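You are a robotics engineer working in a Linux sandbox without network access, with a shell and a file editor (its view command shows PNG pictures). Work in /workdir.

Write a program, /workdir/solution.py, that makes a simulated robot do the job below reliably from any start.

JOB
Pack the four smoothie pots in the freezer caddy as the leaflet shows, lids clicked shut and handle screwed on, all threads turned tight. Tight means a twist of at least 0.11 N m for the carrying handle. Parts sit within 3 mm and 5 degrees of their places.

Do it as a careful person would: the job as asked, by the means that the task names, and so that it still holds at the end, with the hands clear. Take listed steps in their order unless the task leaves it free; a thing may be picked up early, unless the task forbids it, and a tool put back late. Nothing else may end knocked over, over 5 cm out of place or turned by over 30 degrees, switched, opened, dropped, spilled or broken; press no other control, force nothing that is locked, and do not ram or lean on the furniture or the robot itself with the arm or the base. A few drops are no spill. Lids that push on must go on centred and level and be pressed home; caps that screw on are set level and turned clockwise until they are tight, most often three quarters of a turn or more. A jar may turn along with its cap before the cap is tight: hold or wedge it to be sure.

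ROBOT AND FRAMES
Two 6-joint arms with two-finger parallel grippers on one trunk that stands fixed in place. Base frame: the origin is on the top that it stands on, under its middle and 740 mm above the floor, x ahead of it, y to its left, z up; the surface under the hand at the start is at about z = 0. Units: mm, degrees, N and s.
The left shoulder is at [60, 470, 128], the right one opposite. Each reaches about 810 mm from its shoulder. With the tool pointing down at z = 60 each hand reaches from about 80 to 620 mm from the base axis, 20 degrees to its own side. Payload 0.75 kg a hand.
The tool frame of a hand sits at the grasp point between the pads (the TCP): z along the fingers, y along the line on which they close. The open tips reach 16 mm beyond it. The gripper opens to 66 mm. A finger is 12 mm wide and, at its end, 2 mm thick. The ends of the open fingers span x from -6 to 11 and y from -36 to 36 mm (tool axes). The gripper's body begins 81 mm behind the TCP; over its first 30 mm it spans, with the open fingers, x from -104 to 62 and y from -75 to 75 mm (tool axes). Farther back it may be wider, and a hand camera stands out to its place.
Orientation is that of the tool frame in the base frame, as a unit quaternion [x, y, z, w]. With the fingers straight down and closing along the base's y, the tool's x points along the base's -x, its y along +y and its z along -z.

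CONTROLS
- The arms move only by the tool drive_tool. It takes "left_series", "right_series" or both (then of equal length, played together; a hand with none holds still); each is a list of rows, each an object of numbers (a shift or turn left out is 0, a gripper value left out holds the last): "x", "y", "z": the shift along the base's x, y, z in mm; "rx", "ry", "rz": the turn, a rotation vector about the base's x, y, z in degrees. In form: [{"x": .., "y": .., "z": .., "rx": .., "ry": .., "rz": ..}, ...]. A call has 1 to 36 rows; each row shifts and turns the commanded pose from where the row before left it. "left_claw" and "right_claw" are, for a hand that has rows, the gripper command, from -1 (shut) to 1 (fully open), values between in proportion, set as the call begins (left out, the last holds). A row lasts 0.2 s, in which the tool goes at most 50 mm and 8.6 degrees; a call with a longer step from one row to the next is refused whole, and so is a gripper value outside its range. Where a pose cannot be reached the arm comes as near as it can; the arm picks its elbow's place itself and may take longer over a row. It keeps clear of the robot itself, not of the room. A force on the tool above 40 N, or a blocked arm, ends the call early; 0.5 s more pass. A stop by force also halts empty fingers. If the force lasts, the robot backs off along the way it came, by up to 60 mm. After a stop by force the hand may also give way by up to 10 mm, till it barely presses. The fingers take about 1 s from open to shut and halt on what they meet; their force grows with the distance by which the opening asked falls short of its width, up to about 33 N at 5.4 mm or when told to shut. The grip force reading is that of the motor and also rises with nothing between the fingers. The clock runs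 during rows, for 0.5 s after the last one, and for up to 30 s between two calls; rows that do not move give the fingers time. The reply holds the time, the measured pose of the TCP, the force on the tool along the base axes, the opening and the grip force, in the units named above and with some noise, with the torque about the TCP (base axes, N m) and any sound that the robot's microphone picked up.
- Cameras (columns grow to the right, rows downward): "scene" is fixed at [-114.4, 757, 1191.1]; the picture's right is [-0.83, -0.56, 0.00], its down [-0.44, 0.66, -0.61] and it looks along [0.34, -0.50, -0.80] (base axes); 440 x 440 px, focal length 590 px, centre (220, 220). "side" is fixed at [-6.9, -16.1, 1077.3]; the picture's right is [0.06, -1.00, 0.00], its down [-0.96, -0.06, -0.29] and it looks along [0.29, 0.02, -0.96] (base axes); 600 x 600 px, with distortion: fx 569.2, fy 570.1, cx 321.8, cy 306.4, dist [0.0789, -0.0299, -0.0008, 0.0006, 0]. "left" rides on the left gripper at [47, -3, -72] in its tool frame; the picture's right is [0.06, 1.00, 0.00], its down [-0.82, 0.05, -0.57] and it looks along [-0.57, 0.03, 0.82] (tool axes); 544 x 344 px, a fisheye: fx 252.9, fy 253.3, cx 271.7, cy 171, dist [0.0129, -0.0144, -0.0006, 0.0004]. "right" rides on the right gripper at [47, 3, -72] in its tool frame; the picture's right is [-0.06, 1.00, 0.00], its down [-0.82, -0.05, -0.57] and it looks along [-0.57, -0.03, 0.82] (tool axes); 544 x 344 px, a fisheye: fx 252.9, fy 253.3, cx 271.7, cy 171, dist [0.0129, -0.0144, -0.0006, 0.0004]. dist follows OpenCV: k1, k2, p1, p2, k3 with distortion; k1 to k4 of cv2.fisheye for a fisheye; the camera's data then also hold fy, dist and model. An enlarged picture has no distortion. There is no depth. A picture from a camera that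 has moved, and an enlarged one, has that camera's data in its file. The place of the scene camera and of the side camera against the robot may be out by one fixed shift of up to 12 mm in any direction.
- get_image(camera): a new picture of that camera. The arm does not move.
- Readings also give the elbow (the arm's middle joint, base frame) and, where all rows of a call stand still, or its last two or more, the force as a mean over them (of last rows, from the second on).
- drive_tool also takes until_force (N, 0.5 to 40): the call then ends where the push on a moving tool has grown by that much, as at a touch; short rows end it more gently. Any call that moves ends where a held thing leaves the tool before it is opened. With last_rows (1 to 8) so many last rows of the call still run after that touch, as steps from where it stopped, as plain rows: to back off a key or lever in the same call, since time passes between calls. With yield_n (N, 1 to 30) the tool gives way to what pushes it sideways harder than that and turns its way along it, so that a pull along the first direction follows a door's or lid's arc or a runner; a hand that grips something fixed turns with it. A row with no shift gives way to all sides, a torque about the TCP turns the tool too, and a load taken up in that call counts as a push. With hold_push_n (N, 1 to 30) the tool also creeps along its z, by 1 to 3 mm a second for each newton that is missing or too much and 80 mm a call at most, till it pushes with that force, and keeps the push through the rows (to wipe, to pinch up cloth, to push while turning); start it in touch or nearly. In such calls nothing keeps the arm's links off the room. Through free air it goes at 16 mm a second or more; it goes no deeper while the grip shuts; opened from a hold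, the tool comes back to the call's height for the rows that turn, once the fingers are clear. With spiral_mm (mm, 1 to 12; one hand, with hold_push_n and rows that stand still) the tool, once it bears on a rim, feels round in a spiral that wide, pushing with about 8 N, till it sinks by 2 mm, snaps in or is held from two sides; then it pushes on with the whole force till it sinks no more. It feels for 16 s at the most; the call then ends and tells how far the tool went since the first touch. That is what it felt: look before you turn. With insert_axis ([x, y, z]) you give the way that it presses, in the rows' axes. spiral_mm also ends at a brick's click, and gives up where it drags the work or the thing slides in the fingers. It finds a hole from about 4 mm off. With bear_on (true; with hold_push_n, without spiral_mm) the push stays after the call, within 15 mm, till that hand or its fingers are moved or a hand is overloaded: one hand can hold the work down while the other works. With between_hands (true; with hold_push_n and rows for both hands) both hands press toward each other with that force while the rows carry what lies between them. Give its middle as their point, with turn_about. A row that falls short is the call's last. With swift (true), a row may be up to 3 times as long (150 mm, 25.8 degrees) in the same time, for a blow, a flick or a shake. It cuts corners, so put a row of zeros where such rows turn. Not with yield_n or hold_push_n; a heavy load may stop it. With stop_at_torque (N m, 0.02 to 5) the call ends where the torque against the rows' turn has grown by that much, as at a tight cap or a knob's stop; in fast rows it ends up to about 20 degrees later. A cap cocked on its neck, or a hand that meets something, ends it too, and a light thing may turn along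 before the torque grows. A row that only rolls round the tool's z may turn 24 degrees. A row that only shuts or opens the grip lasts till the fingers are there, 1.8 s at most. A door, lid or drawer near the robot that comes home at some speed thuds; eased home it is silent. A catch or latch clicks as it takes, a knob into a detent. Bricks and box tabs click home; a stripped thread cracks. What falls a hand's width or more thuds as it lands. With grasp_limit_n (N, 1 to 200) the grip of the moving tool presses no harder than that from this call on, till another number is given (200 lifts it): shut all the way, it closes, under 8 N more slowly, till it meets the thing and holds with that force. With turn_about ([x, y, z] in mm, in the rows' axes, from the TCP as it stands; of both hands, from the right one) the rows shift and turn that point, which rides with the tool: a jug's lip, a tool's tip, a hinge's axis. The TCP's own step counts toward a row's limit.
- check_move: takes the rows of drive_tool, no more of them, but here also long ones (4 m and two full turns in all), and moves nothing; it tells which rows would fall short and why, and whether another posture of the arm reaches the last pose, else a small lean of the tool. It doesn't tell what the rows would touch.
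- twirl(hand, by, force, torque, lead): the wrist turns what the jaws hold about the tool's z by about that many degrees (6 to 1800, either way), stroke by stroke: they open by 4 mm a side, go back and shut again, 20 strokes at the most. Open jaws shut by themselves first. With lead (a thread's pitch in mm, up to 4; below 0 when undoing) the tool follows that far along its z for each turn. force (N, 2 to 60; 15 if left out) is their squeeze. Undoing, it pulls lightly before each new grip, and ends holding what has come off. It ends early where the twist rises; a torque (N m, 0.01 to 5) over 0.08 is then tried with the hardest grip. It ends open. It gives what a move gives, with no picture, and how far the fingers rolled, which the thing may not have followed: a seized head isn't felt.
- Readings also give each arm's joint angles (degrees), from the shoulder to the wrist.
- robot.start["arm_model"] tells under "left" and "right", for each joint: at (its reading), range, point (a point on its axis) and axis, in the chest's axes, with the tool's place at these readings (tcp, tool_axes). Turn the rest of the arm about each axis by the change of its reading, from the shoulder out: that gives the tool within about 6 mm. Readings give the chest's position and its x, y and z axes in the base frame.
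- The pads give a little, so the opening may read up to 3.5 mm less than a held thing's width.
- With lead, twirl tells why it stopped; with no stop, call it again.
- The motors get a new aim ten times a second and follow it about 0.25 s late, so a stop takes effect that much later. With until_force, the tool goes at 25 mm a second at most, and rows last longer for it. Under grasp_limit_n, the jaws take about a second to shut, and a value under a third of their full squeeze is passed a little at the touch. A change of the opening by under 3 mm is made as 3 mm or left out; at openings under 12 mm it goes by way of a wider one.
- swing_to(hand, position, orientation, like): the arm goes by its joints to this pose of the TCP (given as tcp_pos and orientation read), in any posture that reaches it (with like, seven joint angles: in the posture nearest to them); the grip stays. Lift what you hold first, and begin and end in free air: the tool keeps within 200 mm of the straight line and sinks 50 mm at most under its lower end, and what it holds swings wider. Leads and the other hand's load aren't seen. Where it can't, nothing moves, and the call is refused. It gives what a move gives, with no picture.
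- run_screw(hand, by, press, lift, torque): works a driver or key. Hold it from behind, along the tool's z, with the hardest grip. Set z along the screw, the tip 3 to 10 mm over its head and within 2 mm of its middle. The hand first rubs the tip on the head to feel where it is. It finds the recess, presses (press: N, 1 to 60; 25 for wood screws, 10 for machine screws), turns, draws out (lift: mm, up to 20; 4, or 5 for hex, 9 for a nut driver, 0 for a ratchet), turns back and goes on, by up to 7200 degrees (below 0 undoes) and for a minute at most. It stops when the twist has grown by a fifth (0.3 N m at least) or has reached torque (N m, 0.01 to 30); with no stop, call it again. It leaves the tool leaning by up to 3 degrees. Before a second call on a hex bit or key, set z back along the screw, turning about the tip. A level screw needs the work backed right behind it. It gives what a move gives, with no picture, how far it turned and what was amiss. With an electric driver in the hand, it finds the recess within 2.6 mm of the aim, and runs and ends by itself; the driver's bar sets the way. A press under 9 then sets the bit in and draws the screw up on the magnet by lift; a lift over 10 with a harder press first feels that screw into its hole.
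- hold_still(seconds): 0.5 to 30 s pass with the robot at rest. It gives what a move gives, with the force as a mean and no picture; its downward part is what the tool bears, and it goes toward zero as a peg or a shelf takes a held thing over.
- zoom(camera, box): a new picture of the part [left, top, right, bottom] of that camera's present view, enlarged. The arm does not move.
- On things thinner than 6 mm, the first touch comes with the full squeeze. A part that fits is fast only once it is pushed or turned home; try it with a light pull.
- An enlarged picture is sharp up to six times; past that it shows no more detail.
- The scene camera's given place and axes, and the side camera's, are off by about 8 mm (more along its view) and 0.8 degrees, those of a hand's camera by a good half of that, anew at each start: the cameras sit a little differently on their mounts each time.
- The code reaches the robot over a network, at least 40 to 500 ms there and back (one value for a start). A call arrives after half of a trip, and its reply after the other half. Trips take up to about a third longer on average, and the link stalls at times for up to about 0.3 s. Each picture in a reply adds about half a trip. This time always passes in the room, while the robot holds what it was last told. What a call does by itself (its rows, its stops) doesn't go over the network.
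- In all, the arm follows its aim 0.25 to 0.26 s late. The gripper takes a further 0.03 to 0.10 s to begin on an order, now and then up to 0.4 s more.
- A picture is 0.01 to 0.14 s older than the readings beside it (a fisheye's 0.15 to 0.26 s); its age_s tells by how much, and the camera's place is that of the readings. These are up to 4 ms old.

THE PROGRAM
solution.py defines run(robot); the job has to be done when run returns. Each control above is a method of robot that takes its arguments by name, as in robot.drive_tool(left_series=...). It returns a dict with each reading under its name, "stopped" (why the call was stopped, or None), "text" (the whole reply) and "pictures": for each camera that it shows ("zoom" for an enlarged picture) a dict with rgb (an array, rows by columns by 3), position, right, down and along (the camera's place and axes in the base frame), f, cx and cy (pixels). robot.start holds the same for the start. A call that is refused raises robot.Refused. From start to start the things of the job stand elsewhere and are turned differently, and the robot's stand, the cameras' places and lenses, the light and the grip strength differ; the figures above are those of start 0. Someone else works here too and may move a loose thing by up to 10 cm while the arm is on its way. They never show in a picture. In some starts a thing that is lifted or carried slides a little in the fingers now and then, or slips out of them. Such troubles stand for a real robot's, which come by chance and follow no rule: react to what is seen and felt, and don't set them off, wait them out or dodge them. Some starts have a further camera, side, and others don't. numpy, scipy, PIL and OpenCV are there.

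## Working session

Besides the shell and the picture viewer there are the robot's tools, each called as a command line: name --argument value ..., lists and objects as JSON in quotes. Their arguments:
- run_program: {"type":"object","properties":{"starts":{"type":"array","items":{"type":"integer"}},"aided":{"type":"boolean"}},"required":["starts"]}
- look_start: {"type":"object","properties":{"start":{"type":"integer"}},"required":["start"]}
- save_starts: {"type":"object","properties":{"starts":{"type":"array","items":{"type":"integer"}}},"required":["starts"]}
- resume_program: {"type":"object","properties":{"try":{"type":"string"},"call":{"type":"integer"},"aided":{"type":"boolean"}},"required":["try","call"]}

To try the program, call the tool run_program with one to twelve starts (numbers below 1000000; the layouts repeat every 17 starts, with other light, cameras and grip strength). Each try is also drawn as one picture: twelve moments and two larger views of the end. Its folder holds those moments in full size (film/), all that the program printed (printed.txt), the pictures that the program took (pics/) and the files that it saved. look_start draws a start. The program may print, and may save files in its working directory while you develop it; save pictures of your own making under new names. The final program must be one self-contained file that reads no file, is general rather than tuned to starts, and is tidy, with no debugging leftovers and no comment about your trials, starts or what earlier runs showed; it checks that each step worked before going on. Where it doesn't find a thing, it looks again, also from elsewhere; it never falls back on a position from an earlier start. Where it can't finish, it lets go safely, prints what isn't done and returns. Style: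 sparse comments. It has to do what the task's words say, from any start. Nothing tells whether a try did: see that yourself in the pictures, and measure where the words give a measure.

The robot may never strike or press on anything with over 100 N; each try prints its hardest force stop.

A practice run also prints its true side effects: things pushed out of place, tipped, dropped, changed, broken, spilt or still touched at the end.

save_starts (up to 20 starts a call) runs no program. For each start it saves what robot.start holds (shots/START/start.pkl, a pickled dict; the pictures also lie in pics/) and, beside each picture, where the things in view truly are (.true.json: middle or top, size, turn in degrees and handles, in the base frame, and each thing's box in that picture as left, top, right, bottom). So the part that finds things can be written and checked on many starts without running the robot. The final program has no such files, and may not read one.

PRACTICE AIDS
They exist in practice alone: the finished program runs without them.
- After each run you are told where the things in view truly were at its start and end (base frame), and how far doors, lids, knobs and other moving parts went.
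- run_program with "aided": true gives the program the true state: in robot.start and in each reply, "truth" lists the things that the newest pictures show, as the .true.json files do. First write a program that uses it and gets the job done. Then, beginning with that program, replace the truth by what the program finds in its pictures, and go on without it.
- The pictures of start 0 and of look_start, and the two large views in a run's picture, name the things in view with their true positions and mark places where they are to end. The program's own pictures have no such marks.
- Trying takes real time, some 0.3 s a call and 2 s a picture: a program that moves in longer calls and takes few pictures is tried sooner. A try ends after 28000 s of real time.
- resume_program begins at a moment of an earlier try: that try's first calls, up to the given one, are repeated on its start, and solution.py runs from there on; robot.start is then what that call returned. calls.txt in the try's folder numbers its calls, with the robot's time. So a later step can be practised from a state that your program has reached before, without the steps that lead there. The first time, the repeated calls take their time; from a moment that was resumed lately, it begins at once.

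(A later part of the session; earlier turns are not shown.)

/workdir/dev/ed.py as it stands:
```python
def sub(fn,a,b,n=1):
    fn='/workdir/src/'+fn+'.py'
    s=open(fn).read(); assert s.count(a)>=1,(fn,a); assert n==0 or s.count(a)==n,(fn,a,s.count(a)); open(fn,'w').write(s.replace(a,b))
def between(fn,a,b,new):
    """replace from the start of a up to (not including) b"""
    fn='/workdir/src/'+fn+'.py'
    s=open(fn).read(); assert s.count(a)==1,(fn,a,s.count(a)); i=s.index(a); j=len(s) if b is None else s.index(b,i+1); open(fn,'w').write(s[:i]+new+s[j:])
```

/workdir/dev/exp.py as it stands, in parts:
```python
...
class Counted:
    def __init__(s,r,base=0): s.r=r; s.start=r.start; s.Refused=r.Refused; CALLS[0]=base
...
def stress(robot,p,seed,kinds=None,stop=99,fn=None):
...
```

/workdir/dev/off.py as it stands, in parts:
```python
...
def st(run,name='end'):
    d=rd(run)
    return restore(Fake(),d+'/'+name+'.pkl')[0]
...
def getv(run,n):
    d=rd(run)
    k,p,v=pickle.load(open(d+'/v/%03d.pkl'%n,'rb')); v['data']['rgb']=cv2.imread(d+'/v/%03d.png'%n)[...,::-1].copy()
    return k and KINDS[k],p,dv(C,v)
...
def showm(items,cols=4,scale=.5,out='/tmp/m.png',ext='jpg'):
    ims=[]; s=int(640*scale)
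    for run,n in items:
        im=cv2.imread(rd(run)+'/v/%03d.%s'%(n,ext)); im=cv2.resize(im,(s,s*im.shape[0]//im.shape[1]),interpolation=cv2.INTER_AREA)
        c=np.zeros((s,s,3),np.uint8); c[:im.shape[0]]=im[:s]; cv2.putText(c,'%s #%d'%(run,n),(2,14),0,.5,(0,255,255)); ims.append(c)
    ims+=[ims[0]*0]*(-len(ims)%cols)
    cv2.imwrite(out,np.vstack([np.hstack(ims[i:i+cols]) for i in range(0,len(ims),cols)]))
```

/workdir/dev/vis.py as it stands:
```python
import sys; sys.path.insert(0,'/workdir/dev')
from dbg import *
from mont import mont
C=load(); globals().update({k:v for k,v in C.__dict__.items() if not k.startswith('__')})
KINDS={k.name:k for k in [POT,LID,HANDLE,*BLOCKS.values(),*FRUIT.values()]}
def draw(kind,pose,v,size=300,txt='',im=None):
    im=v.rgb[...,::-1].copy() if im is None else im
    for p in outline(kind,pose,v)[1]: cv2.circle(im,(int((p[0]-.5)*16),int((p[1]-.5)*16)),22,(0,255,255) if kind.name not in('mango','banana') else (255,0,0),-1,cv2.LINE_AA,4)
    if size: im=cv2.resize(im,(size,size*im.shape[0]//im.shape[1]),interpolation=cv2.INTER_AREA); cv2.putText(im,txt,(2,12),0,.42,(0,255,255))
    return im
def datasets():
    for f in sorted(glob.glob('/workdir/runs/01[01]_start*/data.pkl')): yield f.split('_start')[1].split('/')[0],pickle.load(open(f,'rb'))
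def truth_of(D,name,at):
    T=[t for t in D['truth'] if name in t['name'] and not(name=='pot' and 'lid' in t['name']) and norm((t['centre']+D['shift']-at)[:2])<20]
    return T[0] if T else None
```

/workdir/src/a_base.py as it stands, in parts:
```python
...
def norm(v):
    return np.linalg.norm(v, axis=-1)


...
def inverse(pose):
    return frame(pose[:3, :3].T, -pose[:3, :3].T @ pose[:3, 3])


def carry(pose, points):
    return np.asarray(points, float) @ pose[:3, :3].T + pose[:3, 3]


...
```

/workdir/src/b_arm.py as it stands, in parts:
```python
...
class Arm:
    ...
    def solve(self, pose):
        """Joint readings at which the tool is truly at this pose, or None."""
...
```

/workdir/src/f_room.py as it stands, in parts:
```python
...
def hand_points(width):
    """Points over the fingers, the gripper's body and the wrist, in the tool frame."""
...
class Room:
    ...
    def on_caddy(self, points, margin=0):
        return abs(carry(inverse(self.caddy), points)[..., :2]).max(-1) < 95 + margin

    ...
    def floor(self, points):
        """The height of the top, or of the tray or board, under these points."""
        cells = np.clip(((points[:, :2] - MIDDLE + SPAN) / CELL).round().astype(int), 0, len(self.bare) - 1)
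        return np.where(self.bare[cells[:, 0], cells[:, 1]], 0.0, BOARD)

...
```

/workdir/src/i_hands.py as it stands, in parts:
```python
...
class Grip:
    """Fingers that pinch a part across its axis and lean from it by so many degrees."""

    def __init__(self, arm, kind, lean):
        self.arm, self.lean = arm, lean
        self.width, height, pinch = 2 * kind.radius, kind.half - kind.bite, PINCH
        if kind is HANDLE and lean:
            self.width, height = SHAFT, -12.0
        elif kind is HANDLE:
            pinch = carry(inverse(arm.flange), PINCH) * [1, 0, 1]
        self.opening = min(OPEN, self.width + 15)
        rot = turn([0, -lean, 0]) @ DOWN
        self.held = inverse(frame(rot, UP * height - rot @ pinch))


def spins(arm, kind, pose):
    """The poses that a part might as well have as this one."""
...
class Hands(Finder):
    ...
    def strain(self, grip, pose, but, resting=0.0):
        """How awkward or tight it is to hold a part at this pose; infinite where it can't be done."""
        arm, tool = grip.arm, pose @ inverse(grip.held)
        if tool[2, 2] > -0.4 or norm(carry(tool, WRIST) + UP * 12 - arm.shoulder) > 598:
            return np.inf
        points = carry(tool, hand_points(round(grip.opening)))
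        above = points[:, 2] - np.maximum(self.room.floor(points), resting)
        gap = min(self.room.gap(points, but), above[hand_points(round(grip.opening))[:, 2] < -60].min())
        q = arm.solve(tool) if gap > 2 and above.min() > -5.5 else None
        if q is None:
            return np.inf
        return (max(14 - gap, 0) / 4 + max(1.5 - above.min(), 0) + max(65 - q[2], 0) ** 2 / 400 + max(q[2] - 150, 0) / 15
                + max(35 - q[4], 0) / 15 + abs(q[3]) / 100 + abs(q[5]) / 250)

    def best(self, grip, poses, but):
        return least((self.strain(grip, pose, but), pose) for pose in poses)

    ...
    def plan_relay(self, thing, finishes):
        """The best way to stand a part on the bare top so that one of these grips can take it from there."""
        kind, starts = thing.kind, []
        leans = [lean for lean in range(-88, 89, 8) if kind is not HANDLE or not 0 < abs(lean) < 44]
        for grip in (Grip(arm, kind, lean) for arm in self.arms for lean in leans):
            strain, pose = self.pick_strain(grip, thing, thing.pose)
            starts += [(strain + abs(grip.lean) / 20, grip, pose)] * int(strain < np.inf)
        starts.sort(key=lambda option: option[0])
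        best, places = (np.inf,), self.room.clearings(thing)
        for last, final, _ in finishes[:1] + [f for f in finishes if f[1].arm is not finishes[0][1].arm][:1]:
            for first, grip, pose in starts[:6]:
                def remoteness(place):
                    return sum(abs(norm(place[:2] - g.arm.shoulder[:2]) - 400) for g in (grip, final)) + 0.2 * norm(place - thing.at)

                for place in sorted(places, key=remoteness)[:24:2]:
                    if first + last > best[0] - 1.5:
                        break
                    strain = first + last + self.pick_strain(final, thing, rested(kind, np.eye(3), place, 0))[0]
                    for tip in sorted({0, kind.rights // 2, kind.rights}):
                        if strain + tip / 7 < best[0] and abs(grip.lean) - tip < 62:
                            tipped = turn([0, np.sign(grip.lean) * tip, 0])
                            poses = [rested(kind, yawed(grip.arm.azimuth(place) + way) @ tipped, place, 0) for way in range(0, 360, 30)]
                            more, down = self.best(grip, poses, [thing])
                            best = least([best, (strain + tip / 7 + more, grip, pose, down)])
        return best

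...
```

resume_program --try "runs/033_start9" --call 972 --aided true

```text
start 9: the program crashed; ended at 1829 s after 62 calls; force stops 0; side effects: none; picture: runs/034_start9/film.png
truly, at the start (base frame, mm): freezer caddy middle [208.0, 11.0, 24.0], turned -179.0 degrees; freezer pot middle [434.0, 281.0, 39.0], turned -136.0 degrees; frozen spinach block middle [230.0, -299.0, 19.0], turned -15.0 degrees; banana chunk middle [385.0, -224.0, 20.0], turned -121.0 degrees; freezer pot middle [390.0, 180.0, 39.0], turned -90.0 degrees; frozen carrot block middle [398.0, -110.0, 16.0], turned -13.0 degrees; mango cube middle [155.0, -175.0, 11.0], turned -49.0 degrees; freezer pot middle [300.0, 270.0, 39.0], turned -90.0 degrees; frozen raspberry block middle [290.0, -231.0, 19.0], turned 109.0 degrees; hulled strawberry middle [317.0, -399.0, 10.0], turned -159.0 degrees; freezer pot middle [300.0, 180.0, 39.0], turned -90.0 degrees; frozen blueberry block middle [300.0, -139.0, 19.0], turned -141.0 degrees; kiwi chunk middle [211.0, -199.0, 17.0], turned -76.0 degrees; pot lid middle [325.0, 379.0, 14.0], turned -4.0 degrees; pot lid middle [47.0, 318.0, 6.0], turned 146.0 degrees; pot lid middle [210.0, 270.0, 14.0], turned -90.0 degrees
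truly, at the end (base frame, mm): freezer caddy middle [208.0, 11.0, 24.0], turned -179.0 degrees; freezer pot middle [164.0, 54.0, 45.0], turned 54.0 degrees; frozen spinach block middle [253.0, -33.0, 29.0], turned 7.0 degrees; banana chunk middle [252.0, -32.0, 52.0], turned -111.0 degrees; freezer pot middle [165.0, -33.0, 45.0], turned -66.0 degrees; frozen carrot block middle [164.0, -34.0, 29.0], turned -69.0 degrees; mango cube middle [165.0, -33.0, 51.0], turned -89.0 degrees; freezer pot middle [252.0, 55.0, 45.0], turned -162.0 degrees; frozen raspberry block middle [252.0, 55.0, 29.0], turned 134.0 degrees; hulled strawberry middle [252.0, 57.0, 54.0], turned 142.0 degrees; freezer pot middle [252.0, -33.0, 45.0], turned -108.0 degrees; frozen blueberry block middle [164.0, 53.0, 29.0], turned -116.0 degrees; kiwi chunk middle [164.0, 54.0, 49.0], turned -56.0 degrees; pot lid middle [325.0, 379.0, 14.0], turned -4.0 degrees; pot lid middle [47.0, 318.0, 6.0], turned 146.0 degrees; pot lid middle [210.0, 270.0, 14.0], turned -90.0 degrees
Traceback (most recent call last):
  File "solution.py", line 5, in run
    J.persist(list(J.steps())[14][1]); P('done 14'); J.persist(list(J.steps())[15][1]); P('done 15')
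    ~~~~~~~~~^^^^^^^^^^^^^^^^^^^^^^^^
  File "/tmp/core_8204.py", line 2001, in persist
    raise last
  File "/tmp/core_8204.py", line 1997, in persist
    return step()
  File "/tmp/core_8204.py", line 1952, in place
    put(thing, well)
    ~~~^^^^^^^^^^^^^
  File "/tmp/core_8204.py", line 1837, in put_lid
    arm, target = self.fetch(lid, self.seat(well, LID_SHUT + 2.5, 1), well)
                  ~~~~~~~~~~^^^^^^^^^^^^^^^^^^^^^^^^^^^^^^^^^^^^^^^^^^^^^^^
  File "/tmp/core_8204.py", line 1509, in fetch
    raise Trouble("the %s can't be gripped where it lies" % thing.kind.name)
core.Trouble: the lid can't be gripped where it lies
```

```bash
cd /workdir && head -24 runs/034_start9/out.txt | cut -c1-200; cd dev; python - <<'EOF'
from off import *
showm([((34,9),n) for n in (1,2,3,4)],4,.55)
EOF
```

```text
 974   caddy 203 225 [ 0.05 -0.02 -0.03  0.11  0.13  0.  ]
 974   seated lid 0.23 [ 4.09 -0.62 -0.63] tilt 2.0 yaw -0.0 left 0 #1
 980 search lid on_deck [(array([217.,  16.,  54.]), np.float32(0.96)), (array([244., -11.,  26.]), np.float32(0.85)), (array([244., -83., 102.]), np.float32(0.85))]
 982   inspect lid 0.96 [218.01  13.06  60.7 ] tilt 42.7 #2
 984   inspect lid 0.96 [218.06  13.08  61.03] tilt 42.8 #3
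 984 plan lid direct inf False relay inf False
 984 TROUBLE the lid can't be gripped where it lies
 990   caddy 361 398 [ 0.32  0.25 -0.15  0.02  0.03  0.03]
 992   inspect lid 0.94 [218.07  12.94  61.  ] tilt 42.7 #4
 994   inspect lid 0.96 [218.07  12.89  60.89] tilt 42.6 #5
 994 plan lid direct inf False relay inf False
 994 TROUBLE the lid can't be gripped where it lies
1000   caddy 367 400 [-0.08 -0.15 -0.11 -0.    0.03  0.01]
1002   inspect lid 0.96 [217.98  13.02  60.8 ] tilt 42.7 #6
1004   inspect lid 0.96 [217.94  12.97  60.71] tilt 42.5 #7
1004 plan lid direct inf False relay inf False
1004 TROUBLE the lid can't be gripped where it lies
1010   caddy 360 398 [-0.21 -0.06 -0.14 -0.    0.04 -0.01]
1012   inspect lid 0.95 [217.9   12.98  60.9 ] tilt 42.7 #8
1014   inspect lid 0.92 [217.98  13.04  61.39] tilt 43.0 #9
1014 plan lid direct inf False relay inf False
1014 TROUBLE the lid can't be gripped where it lies
1020   caddy 364 397 [ 0.51 -0.1  -0.   -0.    0.01  0.02]
1022   inspect lid 0.97 [218.01  12.98  60.9 ] tilt 42.7 #10
```

View /tmp/m.png

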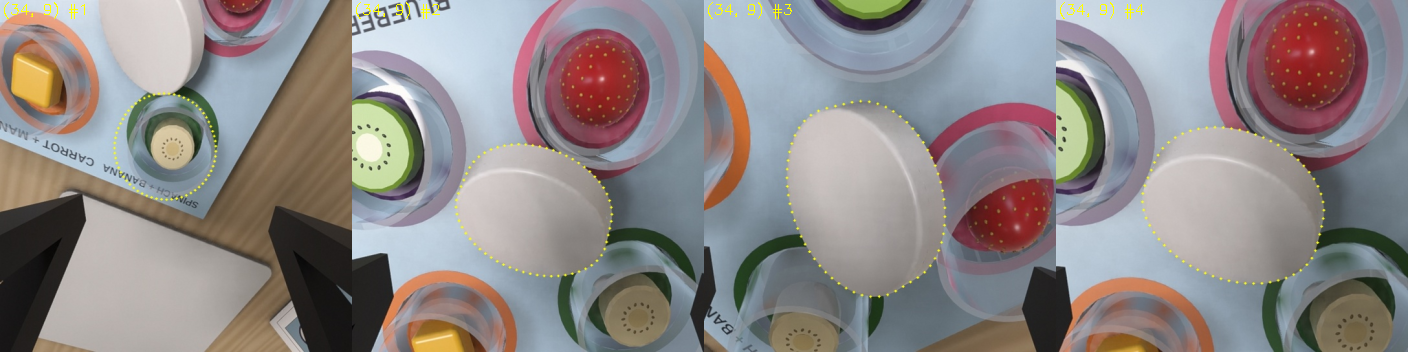

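```bash
cd /workdir/dev && cat > t2.py <<'EOF'
from off import *
J=st((33,9)); k,p,v=getv((34,9),3)
t=min((t for t in J.room.things if t.kind is LID),key=lambda t:norm(t.at[:2]-p[:2,3])); t.pose=p; t.measured=True
print((inverse(J.room.caddy)@p).round(2))
rows=[]
for arm in J.arms:
  for lean in range(-88,89,8):
    g=Grip(arm,LID,lean)
    for i,s in enumerate(spins(arm,LID,p)):
        tool=s@inverse(g.held)
        if tool[2,2]>-.4: continue
        pts=carry(tool,hand_points(66)); 
        rows.append((J.room.gap(pts,[t]),arm.sign,lean,i*15,tool[2,2],arm.solve(tool) is not None,pts[:,2].min()))
rows.sort(reverse=True); print(np.array(rows[:14]))
EOF
python t2.py
```

```text
[[-0.92  0.04  0.38 -9.97]
 [ 0.2  -0.8   0.56 -5.69]
 [ 0.33  0.59  0.73 61.03]
 [ 0.    0.    0.    1.  ]]
[[ -2.12   1.    88.     0.    -0.7    1.    54.77]
 [ -2.12   1.   -88.   180.    -0.7    1.    53.55]
 [ -2.12  -1.    88.     0.    -0.7    0.    54.77]
 [ -2.12  -1.   -88.   180.    -0.7    0.    53.55]
 [ -2.42   1.    80.     0.    -0.8    1.    55.12]
 [ -2.42   1.   -80.   180.    -0.8    1.    55.12]
 [ -2.42  -1.    80.     0.    -0.8    0.    55.12]
 [ -2.42  -1.   -80.   180.    -0.8    0.    55.12]
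 [ -2.98   1.    72.     0.    -0.87   1.    55.59]
 [ -2.98  -1.    72.     0.    -0.87   0.    55.59]
 [ -2.98   1.   -72.   180.    -0.87   1.    55.59]
 [ -2.98  -1.   -72.   180.    -0.87   0.    55.59]
 [ -3.68   1.    64.     0.    -0.93   1.    56.17]
 [ -3.68   1.   -64.   180.    -0.93   1.    56.17]]
```

```bash
cd /workdir && python - <<'EOF'
import sys; sys.path.insert(0,'dev')
from ed import *
sub('i_hands','def __init__(self, arm, kind, lean):','def __init__(self, arm, kind, lean, spare=15):')
sub('i_hands','self.width + 15)','self.width + spare)')
between('i_hands','        points = carry(tool, hand_points(round(grip.opening)))','    def best(','''        points = hand_points(round(grip.opening))
        body, points = points[:, 2] < -60, carry(tool, points)
        above = points[:, 2] - np.maximum(self.room.floor(points), resting)
        fingers, rest = self.room.gap(points[~body], but), min(self.room.gap(points[body], but), above[body].min())
        q = arm.solve(tool) if fingers > -3 and rest > 2 and above.min() > -5.5 else None
        if q is None:
            return np.inf
        tight = max(14 - min(fingers, rest), 0) / 4 + 3 * max(2 - fingers, 0) + max(1.5 - above.min(), 0)
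        return (tight + max(65 - q[2], 0) ** 2 / 400 + max(q[2] - 150, 0) / 15
                + max(35 - q[4], 0) / 15 + abs(q[3]) / 100 + abs(q[5]) / 250)

''')
sub('i_hands','''        for grip in (Grip(arm, kind, lean) for arm in self.arms for lean in leans):
''','''        spare = 5 if self.room.on_caddy(thing.at) else 15
        for grip in (Grip(arm, kind, lean, spare) for arm in self.arms for lean in leans):
''')
sub('i_hands','for first, grip, pose in starts[:6]:','for first, grip, pose in starts[:6] + sorted(starts[6:], key=lambda option: abs(option[1].lean))[:3]:')
EOF
```

```text
(no output)
```

resume_program --try "runs/033_start9" --call 972 --aided true

```text
start 9: the program ran to its end; ended at 1871 s after 88 calls; force stops 0; side effects: none; picture: runs/035_start9/film.png
truly, at the start (base frame, mm): freezer caddy middle [208.0, 11.0, 24.0], turned -179.0 degrees; freezer pot middle [434.0, 281.0, 39.0], turned -136.0 degrees; frozen spinach block middle [230.0, -299.0, 19.0], turned -15.0 degrees; banana chunk middle [385.0, -224.0, 20.0], turned -121.0 degrees; freezer pot middle [390.0, 180.0, 39.0], turned -90.0 degrees; frozen carrot block middle [398.0, -110.0, 16.0], turned -13.0 degrees; mango cube middle [155.0, -175.0, 11.0], turned -49.0 degrees; freezer pot middle [300.0, 270.0, 39.0], turned -90.0 degrees; frozen raspberry block middle [290.0, -231.0, 19.0], turned 109.0 degrees; hulled strawberry middle [317.0, -399.0, 10.0], turned -159.0 degrees; freezer pot middle [300.0, 180.0, 39.0], turned -90.0 degrees; frozen blueberry block middle [300.0, -139.0, 19.0], turned -141.0 degrees; kiwi chunk middle [211.0, -199.0, 17.0], turned -76.0 degrees; pot lid middle [325.0, 379.0, 14.0], turned -4.0 degrees; pot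 lid middle [47.0, 318.0, 6.0], turned 146.0 degrees; pot lid middle [210.0, 270.0, 14.0], turned -90.0 degrees
truly, at the end (base frame, mm): freezer caddy middle [208.0, 11.0, 24.0], turned -179.0 degrees; freezer pot middle [163.0, 54.0, 45.0], turned 53.0 degrees; frozen spinach block middle [254.0, -34.0, 29.0], turned 6.0 degrees; banana chunk middle [252.0, -34.0, 52.0], turned -111.0 degrees; freezer pot middle [165.0, -33.0, 45.0], turned -66.0 degrees; frozen carrot block middle [164.0, -34.0, 29.0], turned -69.0 degrees; mango cube middle [165.0, -33.0, 51.0], turned -89.0 degrees; freezer pot middle [252.0, 56.0, 45.0], turned -163.0 degrees; frozen raspberry block middle [252.0, 56.0, 29.0], turned 132.0 degrees; hulled strawberry middle [252.0, 58.0, 54.0], turned 141.0 degrees; freezer pot middle [252.0, -33.0, 45.0], turned -108.0 degrees; frozen blueberry block middle [163.0, 53.0, 29.0], turned -117.0 degrees; kiwi chunk middle [163.0, 54.0, 49.0], turned -57.0 degrees; pot lid middle [325.0, 379.0, 14.0], turned -4.0 degrees; pot lid middle [47.0, 318.0, 6.0], turned 146.0 degrees; pot lid middle [210.0, 270.0, 14.0], turned -90.0 degrees
```

```bash
cd /workdir; head -50 runs/035_start9/out.txt | grep -v "  caddy" | cut -c1-200
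```

```text
 974   seated lid 0.28 [ 4.5  -0.59  1.1 ] tilt 0.8 yaw -0.0 left 0 #1
 980 search lid on_deck [(array([217.,  17.,  62.]), np.float32(0.96)), (array([241., -13.,  26.]), np.float32(0.87)), (array([130.,  88.,  26.]), np.float32(0.86))]
 982   inspect lid 0.95 [218.08  13.13  60.95] tilt 42.7 #2
 984   inspect lid 0.96 [218.05  13.03  60.94] tilt 42.5 #3
 984 plan lid direct inf False relay 24.821057224709428 ('left', 80, array([  70.  , -210.  ,   19.35]), np.float64(28.00000000021553))
 986   above 0.89 [ 0.05 -0.13 -0.36  0.02 -0.01  0.21] #4
 996   gripped [-2.09  0.37 -1.1  -0.18 -0.18 -0.69] w 58.8 [ 56.    20.79 100.79  45.6   53.1  -93.6 ]
 997   reference 0.76 [-0.3  -0.   -0.16  0.09 -0.59 -0.52] #5
1002   in hand 0.86 w 58.8 [ 0.07  0.16  0.03  0.06 -1.07 -0.33] #6
1004   set down [-0.26 -0.29  0.17 -0.41  0.15 -0.01] [ 79.82  49.78  64.02  54.9   37.02 -76.1 ]
1012   inspect lid 0.94 [  75.32 -207.62    6.23] tilt 0.6 #7
1014   inspect lid 0.93 [  75.45 -207.54    5.94] tilt 0.8 #8
1014 plan lid direct 0.06827154301904265 ('right', 0) relay inf False
1016   above 0.98 [-0.03 -0.02 -0.13  0.02 -0.    0.09] #9
1025   gripped [-0.18 -0.37  0.7  -0.09  0.15  0.92] w 58.6 [ 85.89  -1.72 136.46   3.2   43.89   1.  ]
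1026   reference 0.98 [ 0.01 -0.16 -0.03  0.02 -1.16  0.01] #10
1030   in hand 0.9 w 58.6 [ 0.02 -0.03  0.   -0.26 -0.75  0.  ] #11
1030   load at [ 1.14  1.33 21.77]
1036   in hand 0.9 w 58.6 [ 0.05 -0.05  0.01 -0.25 -0.77  0.04] #12
1036   load at [-1.05  0.87  8.64]
1039   in hand 0.82 w 58.6 [ 0.06 -0.05  0.01 -0.2  -0.74  0.04] #13
1039   load at [-0.35  1.07  8.13]
1041   in hand 0.87 w 58.6 [ 0.03 -0.04 -0.   -0.27 -0.68  0.05] #14
1041   load at [-0.8   0.22  8.03]
1043   in hand 0.87 w 58.6 [ 0.05 -0.03  0.01 -0.31 -0.79  0.05] #15
1043   load at [-0.68  0.56  7.86]
1047   in hand 0.87 w 58.6 [ 0.03 -0.04  0.   -0.3  -0.62  0.05] #16
1047   load at [-0.83  0.39  7.34]
1047   lined up [-0.81  0.41  0.31 -0.05  0.31 -0.03] [65.43 26.29 77.84  3.04 75.06  0.2 ]
1054   seated lid 0.85 [0.18 1.12 0.8 ] tilt 0.6 yaw -0.0 right 0 #17
1054 done 14
1058   press 8 [-0.09 -1.12 -0.54] [-2.4 -2.8 11.1] []
1059    text drive_tool ['heard: snap']
1059   press 13 [-0.18 -0.83 -1.79] [-2.3 -1.1 15.1] ['snap']
1060 done 15
```

```bash
cd /workdir && cat > solution.py <<'EOF'
import sys; sys.path.insert(0,'/workdir/dev')
from exp import *
def run(robot):
    seed=int(abs(robot.start['left_tcp_pos'][0]*10+robot.start['left_tcp_pos'][1]*1000))
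    stress(robot,0.45,seed,[*BLOCKS.values(),*FRUIT.values(),LID] if seed%2 else [*FRUIT.values(),LID,POT])
EOF
```

```text
(no output)
```

run_program --starts '[0,1,2,3,7,13]' --aided true

```text
start 0: the program ran to its end; ended at 272 s after 139 calls; force stops 0; side effects: none; picture: runs/036_start0/film.png
truly, at the start (base frame, mm): freezer caddy middle [251.0, 6.0, 24.0], turned -170.0 degrees; freezer pot middle [467.0, 333.0, 39.0], turned 172.0 degrees; frozen spinach block middle [237.0, -195.0, 19.0], turned -163.0 degrees; banana chunk middle [346.0, -229.0, 20.0], turned -16.0 degrees; freezer pot middle [440.0, 180.0, 39.0], turned -90.0 degrees; frozen carrot block middle [298.0, -317.0, 19.0], turned 88.0 degrees; mango cube middle [133.0, -161.0, 11.0], turned 3.0 degrees; freezer pot middle [350.0, 270.0, 39.0], turned -90.0 degrees; frozen raspberry block middle [467.0, -186.0, 19.0], turned -164.0 degrees; hulled strawberry middle [420.0, -296.0, 22.0], turned 130.0 degrees; freezer pot middle [350.0, 197.0, 39.0], turned 68.0 degrees; frozen blueberry block middle [437.0, -370.0, 16.0], turned -41.0 degrees; kiwi chunk middle [369.0, -340.0, 17.0], turned -179.0 degrees; pot lid middle [342.0, 385.0, 14.0], turned 6.0 degrees; pot lid middle [209.0, 365.0, 13.0], turned 175.0 degrees; pot lid middle [199.0, 265.0, 11.0], turned 100.0 degrees
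truly, at the end (base frame, mm): freezer caddy middle [251.0, 6.0, 24.0], turned -170.0 degrees; freezer pot middle [467.0, 333.0, 39.0], turned 172.0 degrees; frozen spinach block middle [237.0, -195.0, 19.0], turned -163.0 degrees; banana chunk middle [346.0, -229.0, 20.0], turned -16.0 degrees; freezer pot middle [440.0, 180.0, 39.0], turned -90.0 degrees; frozen carrot block middle [298.0, -317.0, 19.0], turned 88.0 degrees; mango cube middle [133.0, -161.0, 11.0], turned 3.0 degrees; freezer pot middle [350.0, 270.0, 39.0], turned -90.0 degrees; frozen raspberry block middle [467.0, -186.0, 19.0], turned -164.0 degrees; hulled strawberry middle [420.0, -296.0, 22.0], turned 130.0 degrees; freezer pot middle [443.0, 73.0, 27.0], turned 100.0 degrees; frozen blueberry block middle [437.0, -370.0, 16.0], turned -41.0 degrees; kiwi chunk middle [369.0, -340.0, 17.0], turned -179.0 degrees; pot lid middle [342.0, 385.0, 14.0], turned 6.0 degrees; pot lid middle [209.0, 365.0, 13.0], turned 175.0 degrees; pot lid middle [199.0, 265.0, 11.0], turned 100.0 degrees

start 1: the program ran to its end; ended at 652 s after 374 calls; force stops 0; side effects: none; picture: runs/036_start1/film.png
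truly, at the start (base frame, mm): freezer caddy middle [358.0, -32.0, 24.0], turned -88.0 degrees; freezer pot middle [460.0, 249.0, 39.0], turned 92.0 degrees; frozen spinach block middle [342.0, -249.0, 19.0], turned -4.0 degrees; banana chunk middle [237.0, -264.0, 20.0], turned -149.0 degrees; freezer pot middle [417.0, 172.0, 39.0], turned -93.0 degrees; frozen carrot block middle [408.0, -186.0, 19.0], turned -58.0 degrees; mango cube middle [245.0, -214.0, 19.0], turned -138.0 degrees; freezer pot middle [263.0, 214.0, 39.0], turned 47.0 degrees; frozen raspberry block middle [267.0, -329.0, 19.0], turned 127.0 degrees; hulled strawberry middle [350.0, -365.0, 22.0], turned -90.0 degrees; freezer pot middle [350.0, 130.0, 39.0], turned -90.0 degrees; frozen blueberry block middle [428.0, -291.0, 19.0], turned -76.0 degrees; kiwi chunk middle [304.0, -393.0, 17.0], turned -105.0 degrees; pot lid middle [350.0, 310.0, 14.0], turned -90.0 degrees; pot lid middle [207.0, 376.0, 10.0], turned 52.0 degrees; pot lid middle [140.0, 188.0, 6.0], turned -111.0 degrees
truly, at the end (base frame, mm): freezer caddy middle [358.0, -32.0, 24.0], turned -88.0 degrees; freezer pot middle [315.0, -77.0, 45.0], turned 55.0 degrees; frozen spinach block middle [403.0, -73.0, 37.0], turned 76.0 degrees; banana chunk middle [237.0, -264.0, 20.0], turned -149.0 degrees; freezer pot middle [404.0, -74.0, 45.0], turned 180.0 degrees; frozen carrot block middle [408.0, -186.0, 19.0], turned -58.0 degrees; mango cube middle [245.0, -214.0, 19.0], turned -138.0 degrees; freezer pot middle [313.0, 10.0, 45.0], turned 60.0 degrees; frozen raspberry block middle [267.0, -329.0, 19.0], turned 127.0 degrees; hulled strawberry middle [350.0, -365.0, 22.0], turned -90.0 degrees; freezer pot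 middle [401.0, 13.0, 45.0], turned -133.0 degrees; frozen blueberry block middle [428.0, -291.0, 19.0], turned -76.0 degrees; kiwi chunk middle [304.0, -393.0, 17.0], turned -105.0 degrees; pot lid middle [350.0, 310.0, 14.0], turned -90.0 degrees; pot lid middle [207.0, 376.0, 10.0], turned 52.0 degrees; pot lid middle [140.0, 188.0, 6.0], turned -111.0 degrees

start 2: the program ran to its end; ended at 2036 s after 1111 calls; force stops 0; side effects: none; picture: runs/036_start2/film.png
truly, at the start (base frame, mm): freezer caddy middle [322.0, 50.0, 24.0], turned 5.0 degrees; freezer pot middle [480.0, 345.0, 39.0], turned -22.0 degrees; frozen spinach block middle [426.0, -192.0, 19.0], turned 58.0 degrees; banana chunk middle [327.0, -281.0, 20.0], turned -23.0 degrees; freezer pot middle [275.0, 330.0, 39.0], turned 111.0 degrees; frozen carrot block middle [479.0, -96.0, 17.0], turned -60.0 degrees; mango cube middle [275.0, -115.0, 19.0], turned -90.0 degrees; freezer pot middle [350.0, 320.0, 39.0], turned -90.0 degrees; frozen raspberry block middle [449.0, -258.0, 19.0], turned 100.0 degrees; hulled strawberry middle [374.0, -284.0, 22.0], turned -9.0 degrees; freezer pot middle [350.0, 230.0, 39.0], turned -90.0 degrees; frozen blueberry block middle [241.0, -269.0, 19.0], turned 83.0 degrees; kiwi chunk middle [349.0, -204.0, 17.0], turned -91.0 degrees; pot lid middle [384.0, 403.0, 14.0], turned -109.0 degrees; pot lid middle [231.0, 487.0, 6.0], turned -66.0 degrees; pot lid middle [73.0, 309.0, 6.0], turned -51.0 degrees
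truly, at the end (base frame, mm): freezer caddy middle [322.0, 50.0, 24.0], turned 5.0 degrees; freezer pot middle [369.0, 10.0, 45.0], turned -19.0 degrees; frozen spinach block middle [274.0, 91.0, 29.0], turned -151.0 degrees; banana chunk middle [274.0, 89.0, 52.0], turned -149.0 degrees; freezer pot middle [282.0, 3.0, 45.0], turned 28.0 degrees; frozen carrot block middle [362.0, 98.0, 29.0], turned 22.0 degrees; mango cube middle [362.0, 97.0, 51.0], turned -86.0 degrees; freezer pot middle [362.0, 98.0, 45.0], turned -94.0 degrees; frozen raspberry block middle [280.0, 3.0, 29.0], turned 136.0 degrees; hulled strawberry middle [281.0, 3.0, 54.0], turned -85.0 degrees; freezer pot middle [274.0, 90.0, 45.0], turned -112.0 degrees; frozen blueberry block middle [370.0, 10.0, 29.0], turned 88.0 degrees; kiwi chunk middle [369.0, 9.0, 49.0], turned -77.0 degrees; pot lid middle [362.0, 98.0, 75.0], turned -150.0 degrees; pot lid middle [231.0, 487.0, 6.0], turned -66.0 degrees; pot lid middle [282.0, 3.0, 75.0], turned -33.0 degrees

start 3: the program ran to its end; ended at 363 s after 189 calls; force stops 0; side effects: none; picture: runs/036_start3/film.png
truly, at the start (base frame, mm): freezer caddy middle [348.0, 46.0, 24.0], turned -90.0 degrees; freezer pot middle [481.0, 326.0, 39.0], turned -93.0 degrees; frozen spinach block middle [423.0, -117.0, 19.0], turned 66.0 degrees; banana chunk middle [337.0, -297.0, 20.0], turned -170.0 degrees; freezer pot middle [440.0, 230.0, 39.0], turned -90.0 degrees; frozen carrot block middle [263.0, -315.0, 18.0], turned -126.0 degrees; mango cube middle [119.0, -86.0, 11.0], turned 70.0 degrees; freezer pot middle [350.0, 320.0, 39.0], turned -90.0 degrees; frozen raspberry block middle [275.0, -190.0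, 19.0], turned -90.0 degrees; hulled strawberry middle [218.0, -185.0, 17.0], turned 169.0 degrees; freezer pot middle [350.0, 230.0, 39.0], turned -90.0 degrees; frozen blueberry block middle [417.0, -303.0, 19.0], turned 86.0 degrees; kiwi chunk middle [336.0, -118.0, 17.0], turned 172.0 degrees; pot lid middle [350.0, 410.0, 14.0], turned -90.0 degrees; pot lid middle [240.0, 441.0, 14.0], turned 153.0 degrees; pot lid middle [260.0, 320.0, 14.0], turned -90.0 degrees
truly, at the end (base frame, mm): freezer caddy middle [348.0, 46.0, 24.0], turned -90.0 degrees; freezer pot middle [481.0, 326.0, 39.0], turned -93.0 degrees; frozen spinach block middle [423.0, -117.0, 19.0], turned 66.0 degrees; banana chunk middle [337.0, -297.0, 20.0], turned -170.0 degrees; freezer pot middle [392.0, 2.0, 45.0], turned -112.0 degrees; frozen carrot block middle [263.0, -315.0, 18.0], turned -126.0 degrees; mango cube middle [119.0, -86.0, 11.0], turned 70.0 degrees; freezer pot middle [304.0, 175.0, 32.0], turned -177.0 degrees; frozen raspberry block middle [275.0, -190.0, 19.0], turned -90.0 degrees; hulled strawberry middle [218.0, -185.0, 17.0], turned 169.0 degrees; freezer pot middle [392.0, 91.0, 45.0], turned -101.0 degrees; frozen blueberry block middle [417.0, -303.0, 19.0], turned 86.0 degrees; kiwi chunk middle [336.0, -118.0, 17.0], turned 172.0 degrees; pot lid middle [350.0, 410.0, 14.0], turned -90.0 degrees; pot lid middle [240.0, 441.0, 14.0], turned 153.0 degrees; pot lid middle [260.0, 320.0, 14.0], turned -90.0 degrees

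start 7: the program ran to its end; ended at 951 s after 538 calls; force stops 0; side effects: none; picture: runs/036_start7/film.png
truly, at the start (base frame, mm): freezer caddy middle [374.0, -49.0, 24.0], turned -96.0 degrees; freezer pot middle [482.0, 266.0, 39.0], turned 76.0 degrees; frozen spinach block middle [276.0, -387.0, 19.0], turned -90.0 degrees; banana chunk middle [483.0, -399.0, 16.0], turned 131.0 degrees; freezer pot middle [421.0, 147.0, 39.0], turned 100.0 degrees; frozen carrot block middle [478.0, -227.0, 17.0], turned -82.0 degrees; mango cube middle [237.0, -214.0, 19.0], turned -150.0 degrees; freezer pot middle [350.0, 220.0, 39.0], turned -90.0 degrees; frozen raspberry block middle [482.0, -301.0, 16.0], turned 91.0 degrees; hulled strawberry middle [410.0, -324.0, 22.0], turned 51.0 degrees; freezer pot middle [350.0, 130.0, 39.0], turned -90.0 degrees; frozen blueberry block middle [344.0, -289.0, 19.0], turned -167.0 degrees; kiwi chunk middle [395.0, -201.0, 17.0], turned -15.0 degrees; pot lid middle [372.0, 299.0, 14.0], turned 171.0 degrees; pot lid middle [202.0, 330.0, 12.0], turned 85.0 degrees; pot lid middle [202.0, 239.0, 12.0], turned 121.0 degrees
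truly, at the end (base frame, mm): freezer caddy middle [374.0, -49.0, 24.0], turned -96.0 degrees; freezer pot middle [326.0, -88.0, 45.0], turned 98.0 degrees; frozen spinach block middle [422.0, -9.0, 29.0], turned 137.0 degrees; banana chunk middle [483.0, -399.0, 16.0], turned 131.0 degrees; freezer pot middle [422.0, -8.0, 45.0], turned 79.0 degrees; frozen carrot block middle [413.0, -97.0, 29.0], turned 146.0 degrees; mango cube middle [237.0, -214.0, 19.0], turned -150.0 degrees; freezer pot middle [335.0, -1.0, 45.0], turned -90.0 degrees; frozen raspberry block middle [493.0, -129.0, 20.0], turned 70.0 degrees; hulled strawberry middle [410.0, -324.0, 22.0], turned 51.0 degrees; freezer pot middle [413.0, -96.0, 45.0], turned -107.0 degrees; frozen blueberry block middle [344.0, -289.0, 19.0], turned -167.0 degrees; kiwi chunk middle [384.0, -225.0, 17.0], turned -10.0 degrees; pot lid middle [372.0, 299.0, 14.0], turned 171.0 degrees; pot lid middle [202.0, 330.0, 12.0], turned 85.0 degrees; pot lid middle [202.0, 239.0, 12.0], turned 121.0 degrees

start 13: the program ran to its end; ended at 811 s after 485 calls; force stops 0; side effects: none; picture: runs/036_start13/film.png
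truly, at the start (base frame, mm): freezer caddy middle [351.0, -44.0, 24.0], turned -85.0 degrees; freezer pot middle [482.0, 224.0, 39.0], turned -41.0 degrees; frozen spinach block middle [272.0, -415.0, 18.0], turned -125.0 degrees; banana chunk middle [201.0, -348.0, 14.0], turned -95.0 degrees; freezer pot middle [440.0, 130.0, 39.0], turned -90.0 degrees; frozen carrot block middle [438.0, -190.0, 19.0], turned -173.0 degrees; mango cube middle [200.0, -215.0, 11.0], turned -40.0 degrees; freezer pot middle [383.0, 203.0, 39.0], turned 7.0 degrees; frozen raspberry block middle [256.0, -267.0, 19.0], turned 7.0 degrees; hulled strawberry middle [293.0, -349.0, 22.0], turned 122.0 degrees; freezer pot middle [457.0, 348.0, 39.0], turned 68.0 degrees; frozen blueberry block middle [357.0, -275.0, 19.0], turned 85.0 degrees; kiwi chunk middle [453.0, -293.0, 17.0], turned -163.0 degrees; pot lid middle [360.0, 122.0, 14.0], turned 114.0 degrees; pot lid middle [204.0, 390.0, 6.0], turned -86.0 degrees; pot lid middle [87.0, 186.0, 6.0], turned 179.0 degrees
truly, at the end (base frame, mm): freezer caddy middle [351.0, -44.0, 24.0], turned -85.0 degrees; freezer pot middle [305.0, -5.0, 45.0], turned -53.0 degrees; frozen spinach block middle [392.0, 3.0, 29.0], turned 32.0 degrees; banana chunk middle [201.0, -348.0, 14.0], turned -95.0 degrees; freezer pot middle [392.0, 4.0, 45.0], turned -103.0 degrees; frozen carrot block middle [398.0, -84.0, 29.0], turned 159.0 degrees; mango cube middle [200.0, -215.0, 11.0], turned -40.0 degrees; freezer pot middle [400.0, -85.0, 45.0], turned 8.0 degrees; frozen raspberry block middle [304.0, -5.0, 29.0], turned 21.0 degrees; hulled strawberry middle [293.0, -349.0, 22.0], turned 122.0 degrees; freezer pot middle [312.0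, -92.0, 45.0], turned 18.0 degrees; frozen blueberry block middle [339.0, -156.0, 23.0], turned 114.0 degrees; kiwi chunk middle [453.0, -293.0, 17.0], turned -163.0 degrees; pot lid middle [360.0, 122.0, 14.0], turned 114.0 degrees; pot lid middle [204.0, 390.0, 6.0], turned -86.0 degrees; pot lid middle [87.0, 186.0, 6.0], turned 179.0 degrees
```

```bash
cd /workdir; for d in runs/036_*; do echo "## $d"; grep -A7 "INJECTED" $d/out.txt | grep -v "  caddy\|injected slip\|under\|^--" | sed 's/np.float[0-9]*//g;s/array//g' | cut -c1-150; grep "FAILED\|^ *[0-9]* end" $d/out.txt; done
```

```text
## runs/036_start0
 102 INJECTED pot [-90.92 -34.32 105.62]
 108 search pot on_deck [(([305., -28.,  45.]), 1), (([218., -43.,  45.]), 1), (([290.,  59.,  45.]), 1), (([203.,  44.,  45.]), 1)]
 111   inspect pot 0.76 [307.36 -27.35  45.12] tilt 17.3 #10
 113   inspect pot 0.51 [306.57 -27.22  44.55] tilt 15.7 #11
 113 plan pot direct 0.34923736830411073 ('right', 0) relay inf False
 115   above 0.47 [-2.17 -3.59 -0.58 -0.03  0.18  0.62] #12
 139 FAILED pot in the green well the pot is not between the fingers
 139 end []
## runs/036_start1
 343 INJECTED spinach block [ 39.61  34.02 100.98]
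 355 search spinach block on_deck [(([397., -73.,  50.]), (0.77)), (([423., -63.,  26.]), (0.44)), (([369., -65.,  98.]), (0.39))]
 357   inspect spinach block 0.56 [390.41 -67.83  60.15] tilt 56.8 #59
 359   inspect spinach block 0.41 [390.41 -67.76  58.43] tilt 55.7 #60
 359 plan spinach block direct 16.04456041503901 ('right', -16) relay inf False
 361   above 0.16 [ 0.04  1.33 -0.26 -0.   -0.    0.1 ] #61
 374 FAILED spinach block in its pot the spinach block is no longer where it was
 374 end []
## runs/036_start13
 346 INJECTED carrot block [ 41.83  42.78 104.67]
 354   seated carrot block 0.93 [-1.86 -1.76 -0.08] tilt 0.2 yaw 0.0 right 0 TRUE [-1.26 -1.92 -0.05] #61
 354   stack 3.1 [ 0.45  0.76 -1.73 -1.42]
 354   nudge carrot block [1.96 1.8  0.  ] on top 0.0 right 26 -1 1 z [ 0.  0. -1.]
 457 INJECTED blueberry block [102.92 -22.48  93.68]
 465   inspect blueberry block 0.52 [ 341.98 -157.33   21.05] tilt 102.6 #78
 467   inspect blueberry block 0.79 [ 341.12 -158.63   23.95] tilt 107.2 #79
 467 plan blueberry block direct inf False relay inf False
 467 TROUBLE the blueberry block can't be gripped where it lies
 485 FAILED blueberry block in its pot the blueberry block can't be gripped where it lies
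 485 end []
## runs/036_start2
 279 INJECTED spinach block [ 22.81 -55.65 100.14]
 292 search spinach block on_deck [(([315., -43.,  54.]), (0.75)), (([304., -17.,  86.]), (0.64)), (([259., 118.,  26.]), (0.42))]
 295   inspect spinach block 0.89 [315.25 -38.75  55.83] tilt 83.6 #47
 297   inspect spinach block 0.9 [315.16 -38.82  56.1 ] tilt 84.0 #48
 297 plan spinach block direct inf False relay 10.562852406749595 ('right', 64, ([140.  ,   0.  ,  15.32]), (14.000000000459622))
 300   above 0.86 [ 0.04  0.13 -0.57  0.01 -0.02  0.03] #49
 420 INJECTED carrot block [-129.39  -72.43  102.59]
 429   inspect carrot block 0.91 [196.79 -32.32  11.75] tilt 1.3 #69
 431   inspect carrot block 0.89 [196.66 -32.54  11.81] tilt 0.8 #70
 431 plan carrot block direct 1.096797241652156 ('left', 8) relay inf False
 435   above 0.7 [-0.26 -0.03  0.34 -0.02 -0.    0.01] #71
 441   gripped [ 0.74  0.43 -0.   -0.1  -0.25 -0.18] w 37.9 [76.46 38.54 70.43 -5.21 70.11 85.9 ]
 599 INJECTED banana [ -9.02 -51.36  98.16]
 612 search banana on_deck [(([321.,  -9.,  58.]), (0.84)), (([413., 116.,  66.]), (0.72)), (([327., -33.,  30.]), (0.69))]
 615   inspect banana 0.93 [317.78 -12.64  50.69] tilt 89.8 #102
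 617   inspect banana 0.95 [317.81 -12.47  50.38] tilt 90.1 #103
 621 plan banana direct inf False relay 14.62460716753769 ('right', 88, ([  70.  , -105.  ,   16.53]), (28.00000000021554))
 623   above 0.95 [ 0.02 -0.18  0.12 -0.    0.   -0.08] #104
 759 INJECTED strawberry [-27.49 -69.6  102.75]
 767   seated strawberry 0.0 [ 0.32 -4.8   0.02] tilt 0.3 yaw -1.4 right 0 #128
 774 search strawberry on_deck [(([316., -19.,  58.]), (0.77)), (([321., -43.,  26.]), (0.65)), (([306.,   1.,  86.]), (0.54))]
1111 FAILED lid on the purple pot the left arm came too near the robot's body
1111 end []
## runs/036_start3
 105 INJECTED pot [-43.84  43.18 126.36]
 113   seated pot 0.59 [-0.3   0.3  -0.38] tilt 0.2 yaw -0.0 left 0 TRUE [-1.  0.  0.] #10
 113 === STEP 3 pot in the orange well t=229 real 230
 115   inspect pot 0.8 [434.66 231.83  37.72] tilt 0.5 #11
 117   inspect pot 0.79 [434.77 231.8   38.06] tilt 0.7 #12
 163 INJECTED pot [-95.14 -19.94 114.66]
 169 search pot on_deck [(([299.,  90.,  45.]), 1), (([301.,   2.,  45.]), 1)]
 171   inspect pot 0.7 [300.14  94.5   43.04] tilt 2.0 #23
 173   inspect pot 0.44 [299.45  94.28  42.92] tilt 1.7 #24
 173 plan pot direct 0.7981551143553022 ('left', 8) relay inf False
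 175   above 0.22 [ 2.2  -0.04  1.28 -0.12  0.09  0.01] #25
 189 FAILED pot in the pink well the pot is no longer where it was
 189 end []
## runs/036_start7
 291 INJECTED spinach block [67.46 49.49 97.63]
 303 search spinach block on_deck [(([ 395., -148.,   54.]), (0.66)), (([411., -26.,  26.]), (0.43)), (([ 369., -136.,   94.]), (0.42))]
 305   inspect spinach block 0.4 [ 390.32 -156.02   23.78] tilt 92.5 #48
 307   inspect spinach block 0.0 [416.86 -20.75  25.93] tilt 79.4 #49
 309   inspect spinach block 0.0 [ 373.14 -138.91   94.32] tilt 80.9 #50
 315 search spinach block on_top [(([ 405., -167.]), 0.74), (([ 385., -223.]), 0.04), (([ 595., -267.]), 0.0)]
 498 INJECTED raspberry block [ 65.04  84.88 209.94]
 510 search raspberry block on_deck [(([ 467., -126.,   66.]), (0.75)), (([316., -13.,  26.]), (0.52)), (([342., -24.,  34.]), (0.5))]
 512   inspect raspberry block 0.26 [ 469.05 -124.47   25.68] tilt 90.8 #86
 514   inspect raspberry block 0.0 [319.12  -7.95  37.45] tilt 82.4 #87
 516   inspect raspberry block 0.0 [337.49 -18.96  34.23] tilt 83.2 #88
 522 search raspberry block on_top [(([ 498., -128.]), 0.66), (([490., -94.]), 0.0), (([ 472., -152.]), 0.0)]
 538 FAILED raspberry block in its pot the raspberry block can't be gripped where it lies
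 538 end []
```

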